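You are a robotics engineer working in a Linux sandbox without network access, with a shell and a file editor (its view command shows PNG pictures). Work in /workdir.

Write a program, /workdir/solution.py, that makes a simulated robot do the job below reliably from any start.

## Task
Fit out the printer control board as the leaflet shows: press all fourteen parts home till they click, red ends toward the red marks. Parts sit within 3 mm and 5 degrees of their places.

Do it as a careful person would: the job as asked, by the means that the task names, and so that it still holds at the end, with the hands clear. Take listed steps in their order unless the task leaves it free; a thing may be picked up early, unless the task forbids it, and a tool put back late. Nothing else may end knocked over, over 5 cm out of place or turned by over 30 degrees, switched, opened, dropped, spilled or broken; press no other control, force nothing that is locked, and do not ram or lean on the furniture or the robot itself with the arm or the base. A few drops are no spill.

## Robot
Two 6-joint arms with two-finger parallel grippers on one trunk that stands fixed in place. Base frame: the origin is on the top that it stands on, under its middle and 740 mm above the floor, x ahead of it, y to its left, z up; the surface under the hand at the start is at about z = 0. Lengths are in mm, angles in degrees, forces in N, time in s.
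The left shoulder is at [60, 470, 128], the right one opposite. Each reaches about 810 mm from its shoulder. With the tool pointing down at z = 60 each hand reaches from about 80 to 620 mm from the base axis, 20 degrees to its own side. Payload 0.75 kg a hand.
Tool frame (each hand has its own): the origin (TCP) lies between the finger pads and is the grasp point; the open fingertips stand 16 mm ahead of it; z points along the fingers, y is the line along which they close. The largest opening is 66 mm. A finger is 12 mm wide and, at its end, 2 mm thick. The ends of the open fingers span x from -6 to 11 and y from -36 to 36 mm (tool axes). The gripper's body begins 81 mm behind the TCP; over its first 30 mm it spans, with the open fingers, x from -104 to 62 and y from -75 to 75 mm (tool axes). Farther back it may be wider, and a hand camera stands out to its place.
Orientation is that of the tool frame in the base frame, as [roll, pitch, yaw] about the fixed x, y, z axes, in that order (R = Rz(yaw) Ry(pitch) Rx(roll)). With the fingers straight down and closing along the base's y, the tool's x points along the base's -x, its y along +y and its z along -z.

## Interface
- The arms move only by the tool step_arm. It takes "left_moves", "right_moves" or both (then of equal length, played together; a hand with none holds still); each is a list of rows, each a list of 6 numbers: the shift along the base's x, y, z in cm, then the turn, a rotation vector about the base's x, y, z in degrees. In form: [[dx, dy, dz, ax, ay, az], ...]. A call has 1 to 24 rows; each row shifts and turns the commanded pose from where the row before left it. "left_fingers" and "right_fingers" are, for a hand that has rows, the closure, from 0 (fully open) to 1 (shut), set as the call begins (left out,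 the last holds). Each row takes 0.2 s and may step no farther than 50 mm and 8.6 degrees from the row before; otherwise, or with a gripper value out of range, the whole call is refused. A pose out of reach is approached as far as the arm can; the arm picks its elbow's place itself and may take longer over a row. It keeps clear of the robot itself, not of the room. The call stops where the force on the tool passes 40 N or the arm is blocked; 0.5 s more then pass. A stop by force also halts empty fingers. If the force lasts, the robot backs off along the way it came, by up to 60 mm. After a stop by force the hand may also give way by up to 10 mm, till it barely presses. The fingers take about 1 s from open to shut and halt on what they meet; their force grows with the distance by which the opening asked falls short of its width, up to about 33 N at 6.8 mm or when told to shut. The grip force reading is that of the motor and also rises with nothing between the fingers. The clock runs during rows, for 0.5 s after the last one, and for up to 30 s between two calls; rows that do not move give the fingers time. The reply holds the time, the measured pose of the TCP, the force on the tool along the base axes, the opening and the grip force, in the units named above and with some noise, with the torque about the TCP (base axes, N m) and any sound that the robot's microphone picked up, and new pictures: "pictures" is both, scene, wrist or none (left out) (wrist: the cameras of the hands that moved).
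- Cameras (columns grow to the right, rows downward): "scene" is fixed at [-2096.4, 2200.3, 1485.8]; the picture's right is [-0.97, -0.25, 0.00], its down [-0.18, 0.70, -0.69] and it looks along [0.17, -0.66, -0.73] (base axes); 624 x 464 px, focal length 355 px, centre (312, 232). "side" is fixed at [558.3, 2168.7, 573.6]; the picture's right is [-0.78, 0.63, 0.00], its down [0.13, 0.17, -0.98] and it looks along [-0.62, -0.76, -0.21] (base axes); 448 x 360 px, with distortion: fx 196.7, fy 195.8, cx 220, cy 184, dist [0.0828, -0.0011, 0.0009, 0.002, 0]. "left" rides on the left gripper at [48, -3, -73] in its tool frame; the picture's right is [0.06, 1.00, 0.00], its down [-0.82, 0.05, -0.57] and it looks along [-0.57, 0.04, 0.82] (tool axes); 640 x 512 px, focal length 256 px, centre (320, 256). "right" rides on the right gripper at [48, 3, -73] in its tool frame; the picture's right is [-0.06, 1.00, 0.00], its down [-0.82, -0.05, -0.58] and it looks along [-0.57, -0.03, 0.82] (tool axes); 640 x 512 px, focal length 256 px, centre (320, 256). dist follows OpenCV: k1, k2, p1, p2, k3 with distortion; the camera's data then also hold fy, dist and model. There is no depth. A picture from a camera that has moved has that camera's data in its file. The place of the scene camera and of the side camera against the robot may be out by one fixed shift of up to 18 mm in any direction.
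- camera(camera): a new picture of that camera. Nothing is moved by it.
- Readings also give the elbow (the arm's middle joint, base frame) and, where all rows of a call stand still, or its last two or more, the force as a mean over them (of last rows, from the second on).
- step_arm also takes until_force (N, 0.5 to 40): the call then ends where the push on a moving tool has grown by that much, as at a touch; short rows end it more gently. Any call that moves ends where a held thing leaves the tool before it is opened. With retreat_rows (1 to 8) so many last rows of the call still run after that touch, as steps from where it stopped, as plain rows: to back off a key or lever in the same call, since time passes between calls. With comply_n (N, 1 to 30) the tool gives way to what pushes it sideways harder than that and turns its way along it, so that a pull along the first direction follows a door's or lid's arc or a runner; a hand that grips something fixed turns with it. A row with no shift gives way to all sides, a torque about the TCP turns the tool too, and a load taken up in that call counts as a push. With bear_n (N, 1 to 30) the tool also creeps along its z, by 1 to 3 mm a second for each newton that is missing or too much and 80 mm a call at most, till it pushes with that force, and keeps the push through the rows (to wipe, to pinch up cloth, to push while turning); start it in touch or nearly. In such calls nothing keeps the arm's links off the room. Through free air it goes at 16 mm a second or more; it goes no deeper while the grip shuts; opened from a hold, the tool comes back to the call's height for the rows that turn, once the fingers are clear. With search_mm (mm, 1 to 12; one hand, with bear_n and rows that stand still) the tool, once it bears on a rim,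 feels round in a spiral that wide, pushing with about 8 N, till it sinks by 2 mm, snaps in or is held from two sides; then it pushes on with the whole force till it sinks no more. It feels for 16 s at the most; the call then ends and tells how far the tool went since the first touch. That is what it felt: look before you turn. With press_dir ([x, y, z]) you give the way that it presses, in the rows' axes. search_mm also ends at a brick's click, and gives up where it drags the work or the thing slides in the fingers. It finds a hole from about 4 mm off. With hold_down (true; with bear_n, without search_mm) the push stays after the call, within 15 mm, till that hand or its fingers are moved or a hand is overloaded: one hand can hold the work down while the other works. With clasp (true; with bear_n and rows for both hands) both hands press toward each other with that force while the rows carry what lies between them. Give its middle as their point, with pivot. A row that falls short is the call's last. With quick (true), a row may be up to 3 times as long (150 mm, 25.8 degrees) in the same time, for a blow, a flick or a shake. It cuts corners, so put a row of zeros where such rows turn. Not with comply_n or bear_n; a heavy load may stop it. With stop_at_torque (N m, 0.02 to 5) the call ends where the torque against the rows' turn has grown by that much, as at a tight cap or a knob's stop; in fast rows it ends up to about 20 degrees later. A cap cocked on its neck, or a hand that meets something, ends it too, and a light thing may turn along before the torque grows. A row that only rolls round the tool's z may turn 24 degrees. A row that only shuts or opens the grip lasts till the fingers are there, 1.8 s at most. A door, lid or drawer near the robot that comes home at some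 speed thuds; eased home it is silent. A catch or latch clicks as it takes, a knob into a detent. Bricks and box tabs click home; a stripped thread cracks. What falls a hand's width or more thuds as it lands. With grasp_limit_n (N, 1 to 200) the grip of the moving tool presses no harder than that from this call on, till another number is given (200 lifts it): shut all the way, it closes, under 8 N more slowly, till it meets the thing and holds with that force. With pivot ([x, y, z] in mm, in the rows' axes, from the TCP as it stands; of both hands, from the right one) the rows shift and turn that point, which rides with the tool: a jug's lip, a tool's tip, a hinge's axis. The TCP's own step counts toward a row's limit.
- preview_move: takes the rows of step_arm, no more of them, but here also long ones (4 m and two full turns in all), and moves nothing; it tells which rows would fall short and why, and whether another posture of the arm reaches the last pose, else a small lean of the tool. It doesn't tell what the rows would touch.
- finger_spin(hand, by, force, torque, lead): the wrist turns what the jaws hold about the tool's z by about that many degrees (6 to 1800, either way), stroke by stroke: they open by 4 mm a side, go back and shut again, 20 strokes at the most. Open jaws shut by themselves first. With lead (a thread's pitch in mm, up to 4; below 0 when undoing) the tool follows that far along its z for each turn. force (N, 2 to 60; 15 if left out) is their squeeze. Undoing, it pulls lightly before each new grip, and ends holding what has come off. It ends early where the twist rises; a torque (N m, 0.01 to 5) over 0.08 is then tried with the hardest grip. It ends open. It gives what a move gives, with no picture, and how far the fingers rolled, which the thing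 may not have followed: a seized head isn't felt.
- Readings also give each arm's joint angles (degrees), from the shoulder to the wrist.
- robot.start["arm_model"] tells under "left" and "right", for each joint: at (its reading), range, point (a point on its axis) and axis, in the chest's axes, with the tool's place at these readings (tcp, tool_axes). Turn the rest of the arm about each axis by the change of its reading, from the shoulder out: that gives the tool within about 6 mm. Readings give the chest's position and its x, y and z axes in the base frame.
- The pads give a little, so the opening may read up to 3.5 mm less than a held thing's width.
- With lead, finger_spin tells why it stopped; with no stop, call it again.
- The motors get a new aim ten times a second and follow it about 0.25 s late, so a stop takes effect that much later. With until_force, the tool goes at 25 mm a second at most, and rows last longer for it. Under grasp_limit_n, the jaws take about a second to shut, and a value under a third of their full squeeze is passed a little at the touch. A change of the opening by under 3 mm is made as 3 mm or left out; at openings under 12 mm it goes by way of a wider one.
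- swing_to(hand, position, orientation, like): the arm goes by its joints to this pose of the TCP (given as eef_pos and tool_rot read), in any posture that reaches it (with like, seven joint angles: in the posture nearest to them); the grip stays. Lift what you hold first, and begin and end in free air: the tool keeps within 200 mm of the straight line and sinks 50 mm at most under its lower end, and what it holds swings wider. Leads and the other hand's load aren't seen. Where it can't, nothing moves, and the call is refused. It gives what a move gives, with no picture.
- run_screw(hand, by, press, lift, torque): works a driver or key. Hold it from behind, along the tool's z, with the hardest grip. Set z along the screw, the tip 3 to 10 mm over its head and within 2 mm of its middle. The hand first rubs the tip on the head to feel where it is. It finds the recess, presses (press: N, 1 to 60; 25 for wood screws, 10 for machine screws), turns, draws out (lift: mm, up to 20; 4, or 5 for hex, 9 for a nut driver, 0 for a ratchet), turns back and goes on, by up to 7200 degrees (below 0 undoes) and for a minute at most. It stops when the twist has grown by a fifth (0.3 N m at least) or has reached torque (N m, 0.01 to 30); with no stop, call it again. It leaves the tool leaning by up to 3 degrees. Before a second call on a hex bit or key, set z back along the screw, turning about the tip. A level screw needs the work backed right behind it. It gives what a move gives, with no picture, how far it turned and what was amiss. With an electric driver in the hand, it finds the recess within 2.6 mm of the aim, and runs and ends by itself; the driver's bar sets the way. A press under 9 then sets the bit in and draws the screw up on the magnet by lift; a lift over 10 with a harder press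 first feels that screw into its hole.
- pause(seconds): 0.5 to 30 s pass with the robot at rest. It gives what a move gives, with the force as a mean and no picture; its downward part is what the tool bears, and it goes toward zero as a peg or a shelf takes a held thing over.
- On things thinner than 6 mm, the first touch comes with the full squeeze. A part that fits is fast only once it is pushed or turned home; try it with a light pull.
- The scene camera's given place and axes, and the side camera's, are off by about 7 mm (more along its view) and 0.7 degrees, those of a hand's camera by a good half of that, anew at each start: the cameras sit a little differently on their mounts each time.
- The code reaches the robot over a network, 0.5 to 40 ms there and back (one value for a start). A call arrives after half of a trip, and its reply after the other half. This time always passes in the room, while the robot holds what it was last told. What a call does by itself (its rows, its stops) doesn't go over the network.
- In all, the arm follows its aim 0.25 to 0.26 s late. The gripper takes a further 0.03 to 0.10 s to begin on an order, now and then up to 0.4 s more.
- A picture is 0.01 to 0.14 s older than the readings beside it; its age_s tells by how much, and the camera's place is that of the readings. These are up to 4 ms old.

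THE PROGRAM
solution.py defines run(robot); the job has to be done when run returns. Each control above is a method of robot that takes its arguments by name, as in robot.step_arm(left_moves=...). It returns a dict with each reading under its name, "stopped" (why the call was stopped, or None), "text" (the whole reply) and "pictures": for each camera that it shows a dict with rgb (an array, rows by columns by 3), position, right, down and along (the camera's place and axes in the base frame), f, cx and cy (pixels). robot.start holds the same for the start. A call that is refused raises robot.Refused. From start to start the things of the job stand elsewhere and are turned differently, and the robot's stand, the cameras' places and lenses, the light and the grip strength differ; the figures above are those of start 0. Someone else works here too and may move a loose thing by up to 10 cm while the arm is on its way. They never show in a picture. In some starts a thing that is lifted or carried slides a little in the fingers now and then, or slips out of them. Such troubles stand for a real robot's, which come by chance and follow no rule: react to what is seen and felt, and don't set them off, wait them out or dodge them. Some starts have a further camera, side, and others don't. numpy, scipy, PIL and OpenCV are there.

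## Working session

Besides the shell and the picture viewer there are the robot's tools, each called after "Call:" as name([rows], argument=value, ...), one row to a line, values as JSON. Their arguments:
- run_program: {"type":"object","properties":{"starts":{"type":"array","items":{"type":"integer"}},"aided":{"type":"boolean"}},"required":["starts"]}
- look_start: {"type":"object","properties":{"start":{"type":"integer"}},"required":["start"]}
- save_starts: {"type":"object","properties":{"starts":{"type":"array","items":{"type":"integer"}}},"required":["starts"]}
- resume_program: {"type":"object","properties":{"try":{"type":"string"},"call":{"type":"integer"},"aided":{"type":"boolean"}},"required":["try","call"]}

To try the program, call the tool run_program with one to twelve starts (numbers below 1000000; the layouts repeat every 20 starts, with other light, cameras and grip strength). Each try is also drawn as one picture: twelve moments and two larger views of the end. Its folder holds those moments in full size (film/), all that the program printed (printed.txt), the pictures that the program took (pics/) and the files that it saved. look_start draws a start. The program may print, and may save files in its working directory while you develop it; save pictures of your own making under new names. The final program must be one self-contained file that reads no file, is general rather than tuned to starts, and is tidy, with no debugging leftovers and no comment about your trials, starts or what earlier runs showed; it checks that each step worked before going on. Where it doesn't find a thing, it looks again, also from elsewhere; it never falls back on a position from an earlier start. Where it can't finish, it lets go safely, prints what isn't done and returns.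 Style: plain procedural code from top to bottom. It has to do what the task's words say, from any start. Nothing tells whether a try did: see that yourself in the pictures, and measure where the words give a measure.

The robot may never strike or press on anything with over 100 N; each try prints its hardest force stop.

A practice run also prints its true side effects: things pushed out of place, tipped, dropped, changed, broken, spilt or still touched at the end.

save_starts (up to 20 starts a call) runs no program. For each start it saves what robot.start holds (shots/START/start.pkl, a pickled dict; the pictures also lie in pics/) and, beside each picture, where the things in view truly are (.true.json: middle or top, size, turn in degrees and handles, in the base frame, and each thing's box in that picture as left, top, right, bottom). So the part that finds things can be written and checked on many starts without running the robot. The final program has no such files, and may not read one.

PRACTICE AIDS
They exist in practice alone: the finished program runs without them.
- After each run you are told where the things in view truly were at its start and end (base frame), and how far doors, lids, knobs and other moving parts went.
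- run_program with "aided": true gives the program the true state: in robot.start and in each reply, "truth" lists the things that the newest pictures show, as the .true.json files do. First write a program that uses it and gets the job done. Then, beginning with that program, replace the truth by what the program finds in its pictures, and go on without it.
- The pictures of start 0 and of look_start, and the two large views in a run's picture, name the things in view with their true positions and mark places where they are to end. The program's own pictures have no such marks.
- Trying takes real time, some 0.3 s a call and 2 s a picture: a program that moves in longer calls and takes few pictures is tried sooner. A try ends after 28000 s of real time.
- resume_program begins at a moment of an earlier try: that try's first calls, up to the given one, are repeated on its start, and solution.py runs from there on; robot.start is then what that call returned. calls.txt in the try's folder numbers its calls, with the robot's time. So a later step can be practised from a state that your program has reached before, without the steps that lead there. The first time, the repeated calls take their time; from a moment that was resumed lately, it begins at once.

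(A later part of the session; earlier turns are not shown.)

```bash
cd /workdir; cat src/c_vis.py src/d_find.py
```

```text
# Drawing the models and fitting them to pictures.

def render(bodies, lens, window, scale, up):
    """Draws (solids, pose in the camera) pairs. Gives inverse depth, face number, and each face's body, paint and shade."""
    f, cx, cy = lens
    u0, v0, u1, v1 = window
    xs = (((np.arange(round((u1 - u0) * scale)) + 0.5) / scale + u0 - cx) / f).astype('f')
    ys = (((np.arange(round((v1 - v0) * scale)) + 0.5) / scale + v0 - cy) / f).astype('f')
    near = np.zeros((len(ys), len(xs)), 'f')
    face = np.zeros(near.shape, np.int32)
    owners, paints, shades = [-1], [0], [0]
    for index, (solids, T) in enumerate(bodies):
        for points, planes, paint in solids:
            q = points @ T[:3, :3].T + T[:3, 3]
            if q[:, 2].max() < 1:
                continue
            q = q[:, :2] / np.maximum(q[:, 2:], 1e-3)
            i0, i1 = np.searchsorted(xs, (q[:, 0].min(), q[:, 0].max()))
            j0, j1 = np.searchsorted(ys, (q[:, 1].min(), q[:, 1].max()))
            if i0 == i1 or j0 == j1:
                continue
            n = planes[:, :3] @ T[:3, :3].T
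            d = planes[:, 3] - n @ T[:3, 3] + 1e-7
            front = d > 0
            if not front.any():
                continue
            k = (-n / d[:, None]).astype('f')
            w = (k[:, :1] * xs[i0:i1])[:, None, :] + (k[:, 1:2] * ys[j0:j1] + k[:, 2:])[:, :, None]
            entry = w[front].min(0)
            hit = (entry > w[~front].max(0)) & (entry > near[j0:j1, i0:i1])
            near[j0:j1, i0:i1][hit] = entry[hit]
            face[j0:j1, i0:i1][hit] = len(owners) + w[:, hit][front].argmin(0)
            owners += [index] * int(front.sum())
            paints += [paint] * int(front.sum())
            shades += list(0.62 + 0.38 * np.clip(n[front] @ up, -0.4, 1))
    return near, face, np.array(owners), np.array(paints), np.array(shades, 'f')[:, None]


def cover_of(shot, bodies):
    height, width = shot['rgb'].shape[:2]
    face = render(bodies, shot['lens'], (0, 0, width, height), 0.5, shot['up'])[1]
    return cv2.resize((face > 0).astype('u1'), (width, height), interpolation=cv2.INTER_NEAREST) > 0


def project(lens, points):
    return points[..., :2] / np.maximum(points[..., 2:], 1e-3) * lens[0] + lens[1:]


def window_of(shot, solids, T, margin):
    uv = project(shot['lens'], apply(T, corners_of(solids)))
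    size = shot['rgb'].shape[1::-1]
    return (*np.clip(uv.min(0) - margin, 0, size).astype(int), *np.clip(uv.max(0) + margin + 1, 0, size).astype(int))


def fill_in(image, known, sigma):
    """The image with its unknown pixels filled from the known ones around them."""
    known = known.astype('f')[..., None]
    total, weight = image * known, known + 0
    for s, share in ((sigma, 1e-2), (4 * sigma, 1e-4)):
        total = total + share * cv2.GaussianBlur(image * known, (0, 0), s)
        weight = weight + share * cv2.GaussianBlur(known, (0, 0), s)[..., None]
    return total / (weight + 1e-9)


def grow(mask, by):
    return cv2.dilate(mask.astype('u1'), cv2.getStructuringElement(cv2.MORPH_ELLIPSE, (2 * by + 1,) * 2)) > 0


def sample(image, uv):
    return cv2.remap(image, uv.astype('f'), None, cv2.INTER_LINEAR, borderMode=cv2.BORDER_REPLICATE)


def match_edges(shot, solids, T, others, reach, scale, own_colours=False):
    """Finds the edges of the drawn body in the picture, each along its normal."""
    window = u0, v0, u1, v1 = window_of(shot, solids, T, reach + 6)
    if min(u1 - u0, v1 - v0) < 12:
        return None
    near, face, owners, paints, shades = render([(solids, T)] + others, shot['lens'], window, scale, shot['up'])
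    colours = PAINTS[paints] * shades
    real = shot['rgb'][v0:v1, u0:u1]
    size = (u1 - u0, v1 - v0)
    small = cv2.resize(face, size, interpolation=cv2.INTER_NEAREST_EXACT)
    hidden = shot['hidden'][v0:v1, u0:u1]
    if own_colours:
        clean = cv2.morphologyEx(small.astype('f'), cv2.MORPH_GRADIENT, np.ones((3, 3))) == 0
        trust = (np.where(clean, 1, 0.15) * (small > 0) * ~hidden).ravel()
        count = np.bincount(small.ravel(), trust, len(colours))[:, None]
        total = np.stack([np.bincount(small.ravel(), trust * real[..., c].ravel(), len(colours)) for c in range(3)], 1)
        alike = (paints[:, None] == paints) & (owners[:, None] == owners)
        colours = colours * (alike @ total + 8 * colours) / (alike @ (count * colours) + 8 * colours + 1e-3)
        colours = ((total + 3 * colours) / (count + 3)).astype('f')
    drawn = cv2.resize(colours[face], size, interpolation=cv2.INTER_AREA)
    cover = cv2.resize((face > 0).astype('f'), size, interpolation=cv2.INTER_AREA)
    if cover.min() < 1:
        drawn += (1 - cover[..., None]) * fill_in(real, ~grow((cover > 0) | hidden, min(reach, 3)), 2)
    drawn = cv2.GaussianBlur(drawn, (0, 0), 0.7)
    gx, gy = cv2.Sobel(drawn, -1, 1, 0) / 8, cv2.Sobel(drawn, -1, 0, 1) / 8
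    xx, xy, yy = (gx * gx).sum(2), (gx * gy).sum(2), (gy * gy).sum(2)
    strength = np.sqrt(xx + yy)
    angle = 0.5 * np.arctan2(2 * xy, xx - yy)
    nearest = cv2.resize(cv2.dilate(near, np.ones((2 * scale + 1,) * 2)), size, interpolation=cv2.INTER_NEAREST_EXACT)
    own = cv2.resize(cv2.dilate(near * (owners[face] == 0), np.ones((2 * scale + 1,) * 2)), size, interpolation=cv2.INTER_NEAREST_EXACT)
    usable = (strength > 5) & (own > 0) & (own == nearest) & ~grow(hidden, 2)
    usable[:3] = usable[-3:] = usable[:, :3] = usable[:, -3:] = False
    v, u = np.nonzero(usable)
    if len(u) < 20:
        return None
    uv, n = np.c_[u, v].astype('f'), np.c_[np.cos(angle[v, u]), np.sin(angle[v, u])]
    ridge = np.flatnonzero(strength[v, u] >= sample(strength, np.stack([uv + n, uv - n], 1)).max(1))
    ridge = ridge[::len(ridge) // 1500 + 1]
    if len(ridge) < 12:
        return None
    u, v, uv, n = u[ridge], v[ridge], uv[ridge], n[ridge]
    along = np.c_[-n[:, 1], n[:, 0]]

    def slopes(image, half):
        line = uv[:, None] + np.arange(-half, half + 0.1, 0.5)[None, :, None] * n[:, None]
        profile = sum(sample(image, line + k * along[:, None]) for k in (-1, 0, 1)) / 3
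        return profile[:, 2:] - profile[:, :-2], profile.mean((1, 2))

    wanted, level = slopes(drawn, 2.5)
    seen, light = slopes(real, 2.5 + reach)
    seen = np.lib.stride_tricks.sliding_window_view(seen, wanted.shape[1], axis=1)
    energy = (wanted ** 2).sum((1, 2))[:, None] + 1e-3
    floor = energy * (0.3 * (light + 20) / (level + 20))[:, None] ** 2
    fit = np.einsum('nkcs,nsc->nk', seen, wanted) / np.sqrt(energy * ((seen ** 2).sum((2, 3)) + floor + 150))
    shifts = np.arange(-reach, reach + 0.1, 0.5)
    k = (fit * np.exp(-0.3 * (shifts / reach) ** 2))[:, 1:-1].argmax(1) + 1
    a, b, c = (fit[np.arange(len(k)), k + j] for j in (-1, 0, 1))
    offset = shifts[k] + 0.5 * np.clip(0.5 * (a - c) / np.minimum(a - 2 * b + c, -1e-6), -1, 1)
    weight = np.clip((b - 0.35) / 0.45, 0, 1) ** 2
    rays = np.c_[(uv + [u0 + 0.5, v0 + 0.5] - shot['lens'][1:]) / shot['lens'][0], np.ones(len(uv))]
    pull = np.c_[n, -(n * rays[:, :2]).sum(1)] * (shot['lens'][0] * own[v, u])[:, None] @ T[:3, :3]
    points = apply(inv(T), rays / own[v, u][:, None])
    return dict(J=np.c_[pull, np.radians(np.cross(points, pull))], offset=offset, weight=weight,
                drawn=drawn, real=real, inside=(own > 0) & ~hidden)


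def fit_pose(shot, solids, T, spread, reaches, others=(), scale=1, own_colours=False, prior=None):
    """Refines a body's pose in the camera. Gives the pose, the share of its edges that fit, and the information matrix."""
    prior = T if prior is None else prior
    stiff = np.diag(1 / np.array(spread, float) ** 2) if np.ndim(spread) == 1 else inv(spread)
    for reach in reaches:
        m = match_edges(shot, solids, T, list(others), reach, scale, own_colours and reach <= 3)
        if m is None:
            return prior, 0.0, np.zeros((6, 6))
        x, back = np.zeros(6), twist(inv(T) @ prior)
        for tolerance in np.array([1, 0.7, 0.5, 0.35, 0.25, 0.25]) * reach + 0.2:
            w = 0.3 * m['weight'] / (1 + ((m['offset'] - m['J'] @ x) / tolerance) ** 2) ** 2
            information = m['J'].T @ (m['J'] * w[:, None])
            x = np.linalg.solve(information + stiff, m['J'].T @ (w * m['offset']) + stiff @ back)
        T = T @ frame(x[:3], x[3:])
    return T, float(np.mean(m['weight'] * (abs(m['offset'] - m['J'] @ x) < 0.8))), information


def contrast(image, known, sigma):
    """Log colour less its local mean, and zero where unknown."""
    log, known = np.log(image + 25), known.astype('f')[..., None]
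    mean = cv2.GaussianBlur(log * known, (0, 0), sigma) / (cv2.GaussianBlur(known, (0, 0), sigma)[..., None] + 1e-4)
    return cv2.GaussianBlur((log - mean) * known, (0, 0), 0.8)


def ground_point(shot, uv, height):
    ray = shot['pose'][:3, :3] @ np.r_[(np.array(uv) - shot['lens'][1:]) / shot['lens'][0], 1]
    return shot['pose'][:3, 3] + ray * (height - shot['pose'][2, 3]) / min(ray[2], -0.05)


def search_pose(shot, solids, ground, guesses):
    """Rough poses of a large flat body in the camera, where its drawing best matches the picture; the best first."""
    height, width = shot['hidden'].shape
    size = (width // 4, height // 4)
    real = contrast(cv2.resize(shot['rgb'], size, interpolation=cv2.INTER_AREA), cv2.resize(shot['hidden'].astype('f'), size) < 0.01, 5)

    def slid(T, reach):
        C = inv(shot['pose']) @ T
        near, face, owners, paints, shades = render([(solids, C), (ground, C)], shot['lens'], (0, 0, width, height), 0.25, shot['up'])
        own = (owners[face] == 0) & ~shot['hidden'][2::4, 2::4]
        if own.sum() < 200:
            return 0, T
        drawn = contrast((PAINTS[paints] * shades)[face], face > 0, 5)
        match = cv2.matchTemplate(np.pad(real, ((reach, reach), (reach, reach), (0, 0))), drawn, cv2.TM_CCORR) / norm(drawn)
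        _, score, _, at = cv2.minMaxLoc(match)
        uv = 4 * np.argwhere(own).mean(0)[::-1]
        return score, frame(ground_point(shot, uv + 4 * (np.array(at) - reach), T[2, 3]) - ground_point(shot, uv, T[2, 3])) @ T

    found = sorted((slid(slid(T, 20)[1], 6) for T in guesses), key=lambda f: -f[0])[:3]
    for step in (1, 1, 0.6, 0.4, 0.25):
        for change in np.diag([0, 0, 14, 4, 4, 4])[2:] * step:
            found = [max(f, *[slid(f[1] @ frame(s * change[:3], s * change[3:]), 4) for s in (-1, 1)], key=lambda f: f[0]) for f in found]
    return [inv(shot['pose']) @ T for score, T in sorted(found, key=lambda f: -f[0])]


# Finding loose parts.

UPRIGHT, ON_FACE, ON_END = (0, 0, 0), (90, 0, 0), (0, 90, 0)
RESTS = {'display': [(UPRIGHT, 360)], 'processor': [(UPRIGHT, 360)], 'driver': [(UPRIGHT, 360)], 'knob': [(UPRIGHT, 1)],
         'relay': [(UPRIGHT, 180), (ON_FACE, 360), (ON_END, 360)], 'terminal': [(UPRIGHT, 180), (ON_FACE, 360), (ON_END, 360)],
         'yellow fuse': [(ON_FACE, 360)], 'red fuse': [(ON_FACE, 360)]}


def paint_costs():
    """For each colour, on a grid, and each paint: how unlikely that paint is to look so, with shade and glare."""
    colours = np.log(np.stack(np.meshgrid(*[np.arange(24, 276, 8, dtype='f')] * 3, indexing='ij'), -1))
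    costs = np.full((32, 32, 32, GOLD + 1), 8, 'f')
    for paint in range(GOLD + 1):
        for gain in np.exp(np.arange(-1, 0.5, 0.1)):
            for glare in (0, 10, 22, 36, 52, 70, 90, 115, 145, 180):
                seen = np.log(np.minimum(gain * PAINTS[paint] + glare * np.array([1, 0.96, 0.9]), 255) + 20).astype('f')
                cost = ((colours - seen) ** 2).sum(-1) / 0.11 ** 2 + (np.log(gain / 0.85) / 0.36) ** 2 + (glare / 14) ** 0.6
                costs[..., paint] = np.minimum(costs[..., paint], cost)
    return costs


PAINT_COSTS = paint_costs()


def middle(kind, T):
    return apply(T, (0, 0, KINDS[kind]['size'][2] / 2))


def resting(kind, rest, place, yaw):
    """Pose of a part that rests this way with the middle of its footprint at this place."""
    size = np.array(KINDS[kind]['size'])
    T = frame(turn=rest) @ frame((0, 0, -size[2] / 2))
    return frame(place, (0, 0, yaw)) @ raised(T, abs(T[2, :3]) @ size / 2)


def costs_of(image):
    cells = np.clip(image / 8, 0, 31).astype(int)
    return PAINT_COSTS[cells[..., 0], cells[..., 1], cells[..., 2]]


def weigh_colours(shot, floor, scenery):
    """Notes for each paint how much better it explains each pixel than the table round that pixel does."""
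    image = cv2.GaussianBlur(shot['rgb'], (0, 0), 0.6)
    covered = shot['hidden'] | grow(cover_of(shot, scenery), 2)
    pixels = shot['lens'][0] / (shot['pose'][2, 3] - floor)
    small = cv2.resize(image, None, fx=0.25, fy=0.25, interpolation=cv2.INTER_AREA)
    known = cv2.resize(covered.astype('f'), small.shape[1::-1], interpolation=cv2.INTER_AREA) == 0
    small = np.where(known[..., None], small, fill_in(small, known, 3)).astype('u1')
    plain = cv2.resize(cv2.medianBlur(small, int(9 * pixels) * 2 + 1), image.shape[1::-1])
    change = np.log((image + 20) / (plain.astype('f') + 20))
    light = change.mean(2)
    tint = ((change - light[..., None]) ** 2).sum(2)
    strange = np.minimum(tint / 0.07 ** 2 + (light / np.where(light > 0, 0.12, 0.2)) ** 2, 10)
    full = (strange[..., None] - costs_of(image)).astype('f') * ~covered[..., None]
    half = (full[::2, ::2] + full[1::2, ::2] + full[::2, 1::2] + full[1::2, 1::2]) / 4
    return dict(shot, scenery=scenery, pixels=pixels, support=full,
                maps={scale: np.pad(m, ((40, 40), (40, 40), (0, 0))) for scale, m in ((1, full), (0.5, half))})


def overlap(shot, kind, T, reach):
    """Slides the drawn part over the evidence. Gives the best sum in square mm, its mean, and the pose shifted level to there."""
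    solids, C = KINDS[kind]['solids'], inv(shot['pose'])
    centre = apply(C, middle(kind, T))
    pixels = shot['lens'][0] / centre[2]
    scale = 1 if pixels < 1.6 else 0.5
    u0, v0, u1, v1 = window_of(shot, solids, C @ T, 1)
    u0, v0, u1, v1 = u0 // 2 * 2, v0 // 2 * 2, u1 // 2 * 2, v1 // 2 * 2
    if min(u1 - u0, v1 - v0) < 6:
        return -1e9, 0, T
    near, face, owners, paints, shades = render([(solids, C @ T)], shot['lens'], (u0, v0, u1, v1), scale, shot['up'])
    slide = min(int(reach * pixels * scale) + 1, 40)
    patch = shot['maps'][scale][int(v0 * scale) + 40 - slide:int(v1 * scale) + 40 + slide, int(u0 * scale) + 40 - slide:int(u1 * scale) + 40 + slide]
    drawn = np.where(face > 0, paints[face], -1)
    total = sum(cv2.matchTemplate(np.ascontiguousarray(patch[..., paint]), (drawn == paint).astype('f'), cv2.TM_CCORR) for paint in set(paints[1:]))
    _, best, _, at = cv2.minMaxLoc(total + np.zeros((2 * slide + 1,) * 2, 'f'))
    place = ground_point(shot, project(shot['lens'], centre) + (np.array(at) - slide) / scale, middle(kind, T)[2])
    return best / (pixels * scale) ** 2, best / max((face > 0).sum(), 1), frame(place - middle(kind, T)) @ T


def in_sight(shot, points):
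    """The share of these points that the picture shows."""
    u, v = project(shot['lens'], apply(inv(shot['pose']), points)).T
    height, width = shot['hidden'].shape
    inside = (u > 2) & (u < width - 2) & (v > 2) & (v < height - 2)
    return (~shot['hidden'][v[inside].astype(int), u[inside].astype(int)]).sum() / len(u)


def fit_part(shot, kind, T, scenery, spread, reaches, by_size=0.03):
    """Refines a part's pose by its edges. Gives the pose, the share of edges that fit, and how sure this picture alone is."""
    C, centre = inv(shot['pose']), (0, 0, KINDS[kind]['size'][2] / 2)
    seen, edges, information = fit_pose(shot, KINDS[kind]['solids'], C @ T, spread, reaches, scenery, 2, True)
    ray = np.r_[apply(inv(seen), (0, 0, 0)) - centre, 0, 0, 0] * by_size
    doubt = inv(information + np.eye(6) / 900) + np.outer(ray, ray) + loosely(T, centre, [0.2] * 3, [1.2] * 3)
    return shot['pose'] @ seen, edges, doubt


def blend(estimates):
    """The mean of (pose, spread) pairs."""
    T = estimates[-1][0]
    total = sum(inv(spread) for _, spread in estimates)
    x = np.linalg.solve(total, sum(inv(spread) @ twist(inv(T) @ pose) for pose, spread in estimates))
    return T @ frame(x[:3], x[3:])


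def on_table(kind, T, shift, turn):
    return loosely(T, (0, 0, KINDS[kind]['size'][2] / 2), shift, turn)


def judge(shot, kind, T, lean=1):
    """Refines a guess and rates it by its edges, its colours, and how well its main colour keeps within its outline."""
    solids, C = KINDS[kind]['solids'], inv(shot['pose'])
    if in_sight(shot, apply(T, corners_of(solids))) < 0.6:
        return None
    pixels = shot['lens'][0] / apply(C, middle(kind, T))[2]
    T, edges, doubt = fit_part(shot, kind, T, shot['scenery'], on_table(kind, T, (3, 3, 1), (lean, lean, 10)), (4, 3, 2) if pixels > 1.4 else (3, 2))
    score, mean, _ = overlap(shot, kind, T, 0)
    if mean < 0.5:
        return None
    window = u0, v0, u1, v1 = window_of(shot, solids, C @ T, 9)
    inside = grow(render([(solids, C @ T)], shot['lens'], window, 1, shot['up'])[1] > 0, 1)
    ring = grow(inside, int(3 * pixels) + 1) & ~inside & ~shot['hidden'][v0:v1, u0:u1]
    spill = np.maximum(shot['support'][v0:v1, u0:u1, KINDS[kind]['key']], 0)[ring].sum() / (ring.sum() + 1)
    rating = mean + 5.6 * edges - 1.6 * spill
    if kind == 'knob':
        cap = apply(C @ T, [(x, y, 16.3) for x in np.arange(-3.5, 4) for y in np.arange(-3.5, 4)])
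        shine = sample(shot['rgb'], project(shot['lens'], cap)[None] - 0.5).mean(2)
        rating -= 12 * max(0.85 - shine.min() / (shine.max() + 1), 0)
    return dict(kind=kind, pose=T, doubt=doubt, rating=rating, weight=np.log(score) + 1.3 * edges, pixels=pixels)


def guess_poses(shot, kind, uv, floor):
    """The best few ways for a part to lie with its main colour at a place in the picture."""
    spot = corners_of([s for s in KINDS[kind]['solids'] if s[2] == KINDS[kind]['key']]).mean(0)
    tried = []
    for rest, period in RESTS[kind]:
        ring = []
        for yaw in range(0, period, 20):
            T = resting(kind, rest, (0, 0, floor), yaw)
            ring.append(overlap(shot, kind, frame(ground_point(shot, uv, apply(T, spot)[2]) - apply(T, spot)) @ T, 7))
        tried += [t for k, t in enumerate(ring) if t[1] > 0.8 and t[0] >= max(ring[k - 1][0], ring[(k + 1) % len(ring)][0])]
    tried.sort(key=lambda t: -t[0])
    poses = []
    for score, mean, T in tried[:7]:
        if score > 0.7 * tried[0][0]:
            about = frame(middle(kind, T))
            poses.append(max([(score, mean, T)] + [overlap(shot, kind, about @ frame(turn=(0, 0, turn)) @ inv(about) @ T, 2) for turn in (7, -7)],
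                             key=lambda t: t[0])[2])
    return poses


def find_parts(shot, kinds, floor, wanted):
    """Rated guesses at parts of these kinds in a picture, at places that pass the test 'wanted'."""
    found = []
    for kind in kinds:
        blobs = cv2.GaussianBlur(np.maximum(shot['support'][..., KINDS[kind]['key']], 0), (0, 0), (1.5 if kind == 'processor' else 3.5) * shot['pixels'])
        peaks = (blobs == cv2.dilate(blobs, np.ones((int(16 * shot['pixels']),) * 2))) & (blobs > 1.2)
        peaks = [(u, v) for v, u in sorted(zip(*np.nonzero(peaks)), key=lambda at: -blobs[at]) if wanted(ground_point(shot, (u, v), floor + 10))]
        found += [judge(shot, kind, T) for uv in peaks[:12] for T in guess_poses(shot, kind, uv, floor)]
    return [part for part in found if part]


def without_doubles(found):
    kept = []
    for part in sorted(found, key=lambda p: -p['weight']):
        if not any(same_place(other, part) for other in kept):
            kept.append(part)
    return kept


def same_place(a, b):
    """Whether the middle of one part lies in or close to the other."""
    for part, other in ((a, b), (b, a)):
        size = np.array(KINDS[part['kind']]['size'])
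        at = np.r_[middle(other['kind'], other['pose'])[:2], middle(part['kind'], part['pose'])[2]]
        if (abs(apply(inv(part['pose']), at) - (0, 0, size[2] / 2)) < size / 2 + 3).all():
            return True
    return False
```

```bash
cd /workdir; cat src/e_arm.py src/f_space.py
```

```text
# Moving an arm.

SIDE = dict(left=1, right=-1)
TOOL = np.array([[0, 0, 1.0], [0, 1, 0], [-1, 0, 0]])
UPPER, OFFSET, FORE, HAND = 300.0, 60.0, 300.0, 199.7
REST = [[0.0] * 6]

# For each joint, in degrees and degrees per N m: the half width of its friction band and how that grows with the load,
# how far the reading droops under the aim, and how far the link sags under the reading.
SLACK = np.array([0.13, 0.57, 0.29, 0.11, 0.21, 0.12])
SLACK_PER_LOAD = np.array([0, 0.08, 0.02, 0, 0, 0])
DROOP = np.array([0, 0.18, 0.095, 0.8, 0.35, 0])
SAG = np.array([0, 0, 0, 0.35, 0.35, 0])


def spin(axis, degrees):
    c, s = np.cos(np.radians(degrees)), np.sin(np.radians(degrees))
    R = np.eye(3)
    a, b = (axis + 1) % 3, (axis + 2) % 3
    R[a, a], R[a, b], R[b, a], R[b, b] = c, -s, s, c
    return R


def linkage(hand, q):
    """Joint places, joint axes and the tool's pose at these joint angles."""
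    place, R = np.array([60, 470 * SIDE[hand], 128.0]), np.eye(3)
    places, axes = [], []
    for axis, angle, link in zip((2, 1, 1, 0, 1, 0), q - [0, 0, 90, 0, 0, 0],
                                 ((0, 0, 0), (OFFSET, 0, UPPER), (FORE, 0, 0), (0, 0, 0), (0, 0, 0), (HAND, 0, 0))):
        places.append(place)
        axes.append(R[:, axis])
        R = R @ spin(axis, angle)
        place = place + R @ link
    T = np.eye(4)
    T[:3, :3], T[:3, 3] = R @ TOOL, place
    return np.array(places), np.array(axes), T


def forward(hand, q):
    return linkage(hand, q)[2]


def jacobian(hand, q):
    """The tool's shift and turn for a degree of each joint."""
    places, axes, T = linkage(hand, q)
    return np.vstack([np.radians(np.cross(axes, T[:3, 3] - places)).T, axes.T])


def backward(hand, T):
    """Joint angles for a tool pose; out of reach, the elbow comes out straight."""
    F = T[:3, :3] @ TOOL.T
    wrist = T[:3, 3] - HAND * F[:, 0] - [60, 470 * SIDE[hand], 128]
    upper, crank = np.hypot(OFFSET, UPPER), np.arctan2(OFFSET, UPPER)
    bend = np.arccos(np.clip((wrist @ wrist - upper ** 2 - FORE ** 2) / (2 * upper * FORE), -1, 1))
    lean = np.arctan2(np.hypot(*wrist[:2]), wrist[2]) - np.arctan2(FORE * np.sin(bend), upper + FORE * np.cos(bend))
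    q = np.degrees([np.arctan2(wrist[1], wrist[0]), lean - crank, bend + crank])
    W = (spin(2, q[0]) @ spin(1, q[1] + q[2] - 90)).T @ F
    return np.r_[q, np.degrees([np.arctan2(W[1, 0], -W[2, 0]), np.arccos(np.clip(W[0, 0], -1, 1)), np.arctan2(W[0, 1], W[0, 2])])]


def weights(hand, q):
    """Torque of the arm's own weight on each joint, in N m."""
    places, axes, T = linkage(hand, q)
    masses = ((1, 0.8, (places[1] + places[2]) / 2), (2, 0.75, (places[2] + places[3]) / 2 + 30 * axes[3]), (5, 0.85, places[4] + 90 * axes[5]))
    return sum(mass * 9.81e-3 * (np.arange(6) <= last) * ((at - places)[:, 0] * axes[:, 1] - (at - places)[:, 1] * axes[:, 0])
               for last, mass, at in masses)


def true_pose(arm, q=None):
    q = arm['q'] if q is None else q
    return forward(arm['hand'], q + arm['zero'] + arm['sag'] * weights(arm['hand'], q)) @ arm['tool']


def readings_for(arm, T):
    q = backward(arm['hand'], T @ inv(arm['tool'])) - arm['zero']
    return q - arm['sag'] * weights(arm['hand'], q)


def take_readings(arm, reply):
    hand = arm['hand']
    T = frame(reply[hand + '_eef_pos'])
    T[:3, :3] = Rotation.from_euler('xyz', reply[hand + '_tool_rot'], degrees=True).as_matrix()
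    arm.update(q=backward(hand, T), read=T, gap=reply[hand + '_finger_gap'], force=np.array(reply[hand + '_ft_force']), reply=reply)


def friction(arm, q):
    """The middle of the band of aims within which the joints stay at these readings, and its half width."""
    load = weights(arm['hand'], q)
    return q - arm['droop'] * load, arm['slack'] + SLACK_PER_LOAD * abs(load)


def aim_rates(arm):
    """How the joints' aims change with a shift of the commanded pose in the base frame and a turn of it in its own."""
    rates = inv(jacobian(arm['hand'], backward(arm['hand'], arm['aim'])))
    return np.c_[rates[:, :3], rates[:, 3:] @ arm['aim'][:3, :3]]


def reset_aim(arm):
    """At the start and after a stop, the commanded pose is the one that holds the arm where it is."""
    arm['aim'] = forward(arm['hand'], 0.2 * arm['q'] + 0.8 * friction(arm, arm['q'])[0])
    spread = 0.25 * inv(aim_rates(arm))
    arm['doubt'][:6] = arm['doubt'][:, :6] = 0
    arm['doubt'][:6, :6] = spread @ spread.T


def learn_aim(arm, side, known):
    """Corrects the commanded pose, the slack and the droop from the joints that are known to lie at one side of their band."""
    centre, slack = friction(arm, arm['q'])
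    miss = (centre + slack * side - backward(arm['hand'], arm['aim']))[known]
    H = np.c_[aim_rates(arm), -np.diag(side), np.diag(weights(arm['hand'], arm['q']))][known]
    doubt, noise = arm['doubt'] + np.diag([0.15] * 3 + [0.03] * 3 + [0] * 12) ** 2, 0.17 ** 2 * np.eye(len(miss))
    if miss @ np.linalg.solve(H @ doubt @ H.T + noise, miss) > 40:
        doubt = doubt + np.diag([10] * 3 + [1.5] * 3 + [0] * 12) ** 2
    gain = doubt @ H.T @ inv(H @ doubt @ H.T + noise)
    x = gain @ miss
    arm.update(aim=frame(x[:3]) @ arm['aim'] @ frame(turn=x[3:6]), slack=arm['slack'] + x[6:12], droop=arm['droop'] + x[12:],
               doubt=doubt - gain @ H @ doubt)


def rows_through(arm, aims):
    """Rows that take the commanded pose through these joint angles."""
    rows, last = [], arm['aim']
    for aim in aims:
        T = forward(arm['hand'], aim)
        row = np.r_[(T[:3, 3] - last[:3, 3]) / 10, twist(T @ inv(last))[3:]]
        count = int(max(norm(row[:3]) / 4.8, norm(row[3:]) / 8)) + 1
        rows += [(row / count).tolist()] * count
        last = T
    return rows


def play(arm, rows, picture=False, **options):
    """Runs any number of rows and keeps track of the readings and the commanded pose. Gives the last reply."""
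    for first in range(0, len(rows), 24):
        reply = arm['robot'].step_arm(**{arm['hand'] + '_moves': rows[first:first + 24]}, **options,
                                      pictures='wrist' if picture and first + 24 >= len(rows) else 'none')
        for row in np.array(rows[first:first + 24]):
            arm['aim'] = frame(arm['aim'][:3, 3] + 10 * row[:3], row[3:]) @ frame(-arm['aim'][:3, 3]) @ arm['aim']
        arm['clicks'] += 'heard' in reply['text'] and 'snap' in reply['text']
        for each in arm['both']:
            take_readings(each, reply)
            if reply['stopped']:
                reset_aim(each)
        if reply['stopped']:
            break
    return reply


def drive(arm, path, picture=False, rest=1, free=True, **options):
    """Follows joint readings, aiming past each joint's friction in the way it turns. Tells whether it got through."""
    start = last = arm['q']
    centre, slack = friction(arm, start)
    lead = backward(arm['hand'], arm['aim']) - centre
    side = before = np.clip(lead / slack, -1, 1)
    stuck = np.clip(lead - slack * side, -0.5, 0.5) * (len(path) == 1)
    aims, run = [], np.zeros(6)
    for q in path:
        side = np.clip(side + (q - last) / 0.04, -1, 1)
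        run = np.clip(run + q - last, -0.5, 0.5)
        centre, slack = friction(arm, q)
        aims.append(centre + slack * side + stuck * (side == before))
        last = q
    if play(arm, rows_through(arm, aims) + REST * rest, picture, **options)['stopped']:
        return False
    known = (abs(side) == 1) & ((run * side > 0.4) | ((arm['q'] - start) * side > 0.2) & (len(path) < 8))
    if free and known.any():
        learn_aim(arm, side, known)
    return True


def line(arm, start, end, step):
    """Joint readings along a straight way between two true poses."""
    turn = twist(end @ inv(start))[3:]
    count = int(max(norm(end[:3, 3] - start[:3, 3]) / step, norm(turn) / 6)) + 1
    path = []
    for share in np.arange(1, count + 1) / count:
        T = frame(turn=share * turn) @ start
        T[:3, 3] = start[:3, 3] + share * (end[:3, 3] - start[:3, 3])
        path.append(readings_for(arm, T))
    return path


def arc(arm, start, end):
    """Joint readings evenly spaced between two sets of them."""
    count = int(np.max(abs(end - start) / [3, 3, 4, 6, 6, 7])) + 1
    return [start + (end - start) * k / count for k in range(1, count + 1)]


def settle(arm, T, within, tries, point=(0, 0, 16), free=True):
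    """Corrects the pose in small steps, mostly by the wrist, till a point of the tool is that close, across and in height.
    Tells whether it moved without a stop."""
    for _ in range(tries):
        now = true_pose(arm)
        miss = np.r_[apply(T, point) - apply(now, point), twist(T @ inv(now))[3:]]
        if norm(miss[:2]) < within[0] and abs(miss[2]) < within[1] and norm(miss[3:]) < 1.2:
            break
        J = jacobian(arm['hand'], arm['q'])
        J[:3] += np.radians(np.cross(J[3:].T, now[:3, :3] @ point)).T
        scale = np.array([1 / within[0], 1 / within[0], 1 / within[1], 0.6, 0.6, 0.6])
        best = None
        for free in ((3, 4, 5), (0, 4, 5), (0, 1, 4, 5), (0, 1, 3, 4, 5), (0, 1, 2, 3, 4, 5)):
            A = (J * scale[:, None])[:, free]
            step = np.linalg.lstsq(A, miss * scale, rcond=None)[0]
            cost = norm(A @ step - miss * scale) + 0.5 * (1 in free) + 0.3 * (2 in free) + 0.1 * (0 in free)
            if best is None or cost < best[0]:
                best = cost, np.bincount(free, step, 6)
        if not drive(arm, [arm['q'] + best[1]], free=free):
            return False
    return True


# Keeping clear of things.

TIP = np.array([3.3, 0, 16])


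def lattice(low, high, step):
    """Points on the faces of a box."""
    axes = [np.linspace(a, b, int((b - a) / step) + 2) for a, b in zip(low, high)]
    points = np.stack(np.meshgrid(*axes), -1).reshape(-1, 3)
    return points[((points == low) | (points == high)).any(1)]


BODY = np.vstack([lattice((-28, -75, -100), (16, 75, -70), 16), lattice((-105, -22, -128), (-60, 22, -78), 16),
                  lattice((38, -7, -92), (62, 7, -68), 13), lattice((-35, -35, -235), (35, 35, -110), 36)])
FINGER = np.array([(x, y, 16 - d) for d in (0, 3, 6, 10, 14, 19, 25, 32, 40, 50, 60)
                   for x in np.linspace(-1.6 - 0.38 * d, 8.3 + 0.194 * d + 7 * (d > 55), 4) for y in (0.105 * d, min(1.5 + 0.44 * d, 24))])


def finger_points(gap):
    return np.vstack([(FINGER + (0, gap / 2, 0)) * (1, s, 1) for s in (-1, 1)])


def bounds(solids, T):
    """The boxes round some solids, each as the inverse of its middle's pose and its half sizes."""
    return [(inv(T @ frame((s[0].min(0) + s[0].max(0)) / 2)), np.ptp(s[0], axis=0) / 2) for s in solids]


def part_bounds(kind, T):
    size = np.array(KINDS[kind]['size'])
    return [(inv(T @ frame((0, 0, size[2] / 2))), size / 2)]


def obstacles(job, but=None):
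    """Boxes round the board, the fixtures, the mast and the parts."""
    boxes = bounds([s for s in BOARD if np.ptp(s[0][:, 2]) > 1] + FIXTURES, job['board']) + bounds([PLATE], raised(job['board'], -2.6))
    boxes += bounds([box(0, 0, 100, 100, 0, 80, BLACK), box(-40, 0, 130, 50, 80, 400, BLACK)], np.eye(4))
    for kind, T in job['seated'].values():
        boxes += part_bounds(kind, job['board'] @ T)
    for part in job['loose']:
        if part is not but:
            boxes += part_bounds(part['kind'], part['pose'])
    return np.array([b[0] for b in boxes]), np.array([b[1] for b in boxes])


def floor_of(job):
    return job['board'][2, 3] - BOARD_HEIGHT


def ground_under(job, points):
    """The height of the level surface under each point."""
    places, heights = apply(inv(job['board']), points)[:, :2], np.full(len(points), -BOARD_HEIGHT * 1.0)
    for corners, _, _ in MATS + [PLATE] + BOARD[:2]:
        heights[((places > corners[:, :2].min(0)) & (places < corners[:, :2].max(0))).all(1)] = corners[:, 2].max()
    return job['board'][2, 3] + heights


def grounded(job, kind, T):
    """The part's pose at the height where it touches the surface under it, and how far it may lean there."""
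    corners = apply(T, corners_of(KINDS[kind]['solids']))
    ground = ground_under(job, corners)
    if np.ptp(ground) > 4:
        ground = np.full(len(corners), np.median(ground))
    return raised(T, -(corners[:, 2] - ground).min() - np.ptp(ground) / 3), 1 + 2.5 * np.ptp(ground)


def distances(boxes, points):
    """How far each point is from the nearest box."""
    poses, halves = boxes
    low, high = points.min(0), points.max(0)
    centres = -np.einsum('bji,bj->bi', poses[:, :3, :3], poses[:, :3, 3])
    near = norm(centres - np.clip(centres, low, high), axis=1) < norm(halves, axis=1) + 30
    if not near.any():
        return np.full(len(points), 30.0)
    beyond = abs(points @ poses[near, :3, :3].transpose(0, 2, 1) + poses[near, None, :3, 3]) - halves[near, None]
    return np.minimum((norm(np.maximum(beyond, 0), axis=2) + np.minimum(beyond.max(2), 0)).min(0), 30)


def from_leaflet(job, points):
    """How far each point is in front of the plane that the leaflet leans in."""
    x, y, z = apply(inv(job['board']), points).T
    return 0.81 * (job['leaflet'] - x) + 0.59 * (z + BOARD_HEIGHT)


def room(job, boxes, T, gap):
    """The least room round the fingers, and round the rest of the hand."""
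    tips, body = apply(T, finger_points(gap)), apply(T, BODY)
    body_room = min(distances(boxes, body).min(), from_leaflet(job, body).min(), body[:, 2].min() - floor_of(job) - 3)
    low = body[body[:, 2] < floor_of(job) + 40]
    if len(low):
        body_room = min(body_room, np.maximum(on_map(job['free'], low), low[:, 2] - floor_of(job) - 25).min())
    return distances(boxes, tips).min(), body_room


def strain(q):
    """Grows as a joint nears the end of its range; over 1 the pose is not to be used."""
    return max((50 - q[2]) / 22, (q[1] - 55) / 11, (q[4] - 105) / 15, (25 - q[4]) / 15, (abs(q[5]) - 150) / 16, (abs(q[3]) - 120) / 40,
               (q[2] - 150) / 15, (abs(q[0]) - 100) / 20, 0)


def drawn_in(arm, T):
    """The pose, shifted toward the shoulder as far as the arm's reach asks."""
    wrist = T[:3, 3] - HAND * T[:3, 2] - [60, 470 * SIDE[arm['hand']], 128]
    over = 1 - np.sqrt(max(590 ** 2 - wrist[2] ** 2, 1)) / norm(wrist[:2])
    return frame((*(-max(over, 0) * wrist[:2]), 0)) @ T


def travel(job, arm, T, picture=False, **options):
    """Takes the hand up, across and down to a pose, above everything on the table."""
    boxes, now = obstacles(job), true_pose(arm)
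    outline = np.vstack([finger_points(66), BODY])
    best = None
    for height in (85, 115, 150, 200):
        a, b = (drawn_in(arm, raised(P, max(0, floor_of(job) + height - apply(P, outline)[:, 2].min()))) for P in (now, T))
        across = arc(arm, readings_for(arm, a), readings_for(arm, b))
        points = np.vstack([apply(true_pose(arm, q), outline[::3]) for q in across])
        margin = min(distances(boxes, points[points[:, 0] < 120]).min() if points[:, 0].min() < 120 else 30,
                     from_leaflet(job, points).min(), points[:, 2].min() - floor_of(job) - 55)
        if best is None or margin > best[0] + 2:
            best = margin, line(arm, now, a, 14) + across + line(arm, b, T, 14)
        if margin > 20:
            break
    return drive(arm, best[1], picture, 3 if picture else 1, **options)


def downward(place, yaw, tilt=0, roll=0):
    """A tool pose with its fingers down and its fingertips at a place."""
    return frame(place, (0, 0, yaw)) @ frame(turn=(0, 180 + tilt, 0)) @ frame(turn=(roll, 0, 0)) @ frame(-TIP)


def park(job, arm):
    home = downward((215, 400 * SIDE[arm['hand']], 220), 0)
    if norm(true_pose(arm)[:3, 3] - home[:3, 3]) > 60:
        travel(job, arm, home)


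def take_turn(job, arm):
    """Gets the other arm out of this one's way."""
    job['active'] = arm
    for other in arm['both']:
        if other is not arm:
            park(job, other)


# A map of the table, in cells.

CELL, MAP_CORNER, MAP_SHAPE = 2.0, np.array([-100.0, -600.0]), (400, 600)
MAP_PLACES = np.moveaxis(np.indices(MAP_SHAPE), 0, -1) * CELL + MAP_CORNER


def on_map(table, points):
    cells = np.clip(np.round((points[..., :2] - MAP_CORNER) / CELL), 0, np.array(MAP_SHAPE) - 1).astype(int)
    return table[cells[..., 0], cells[..., 1]]
```

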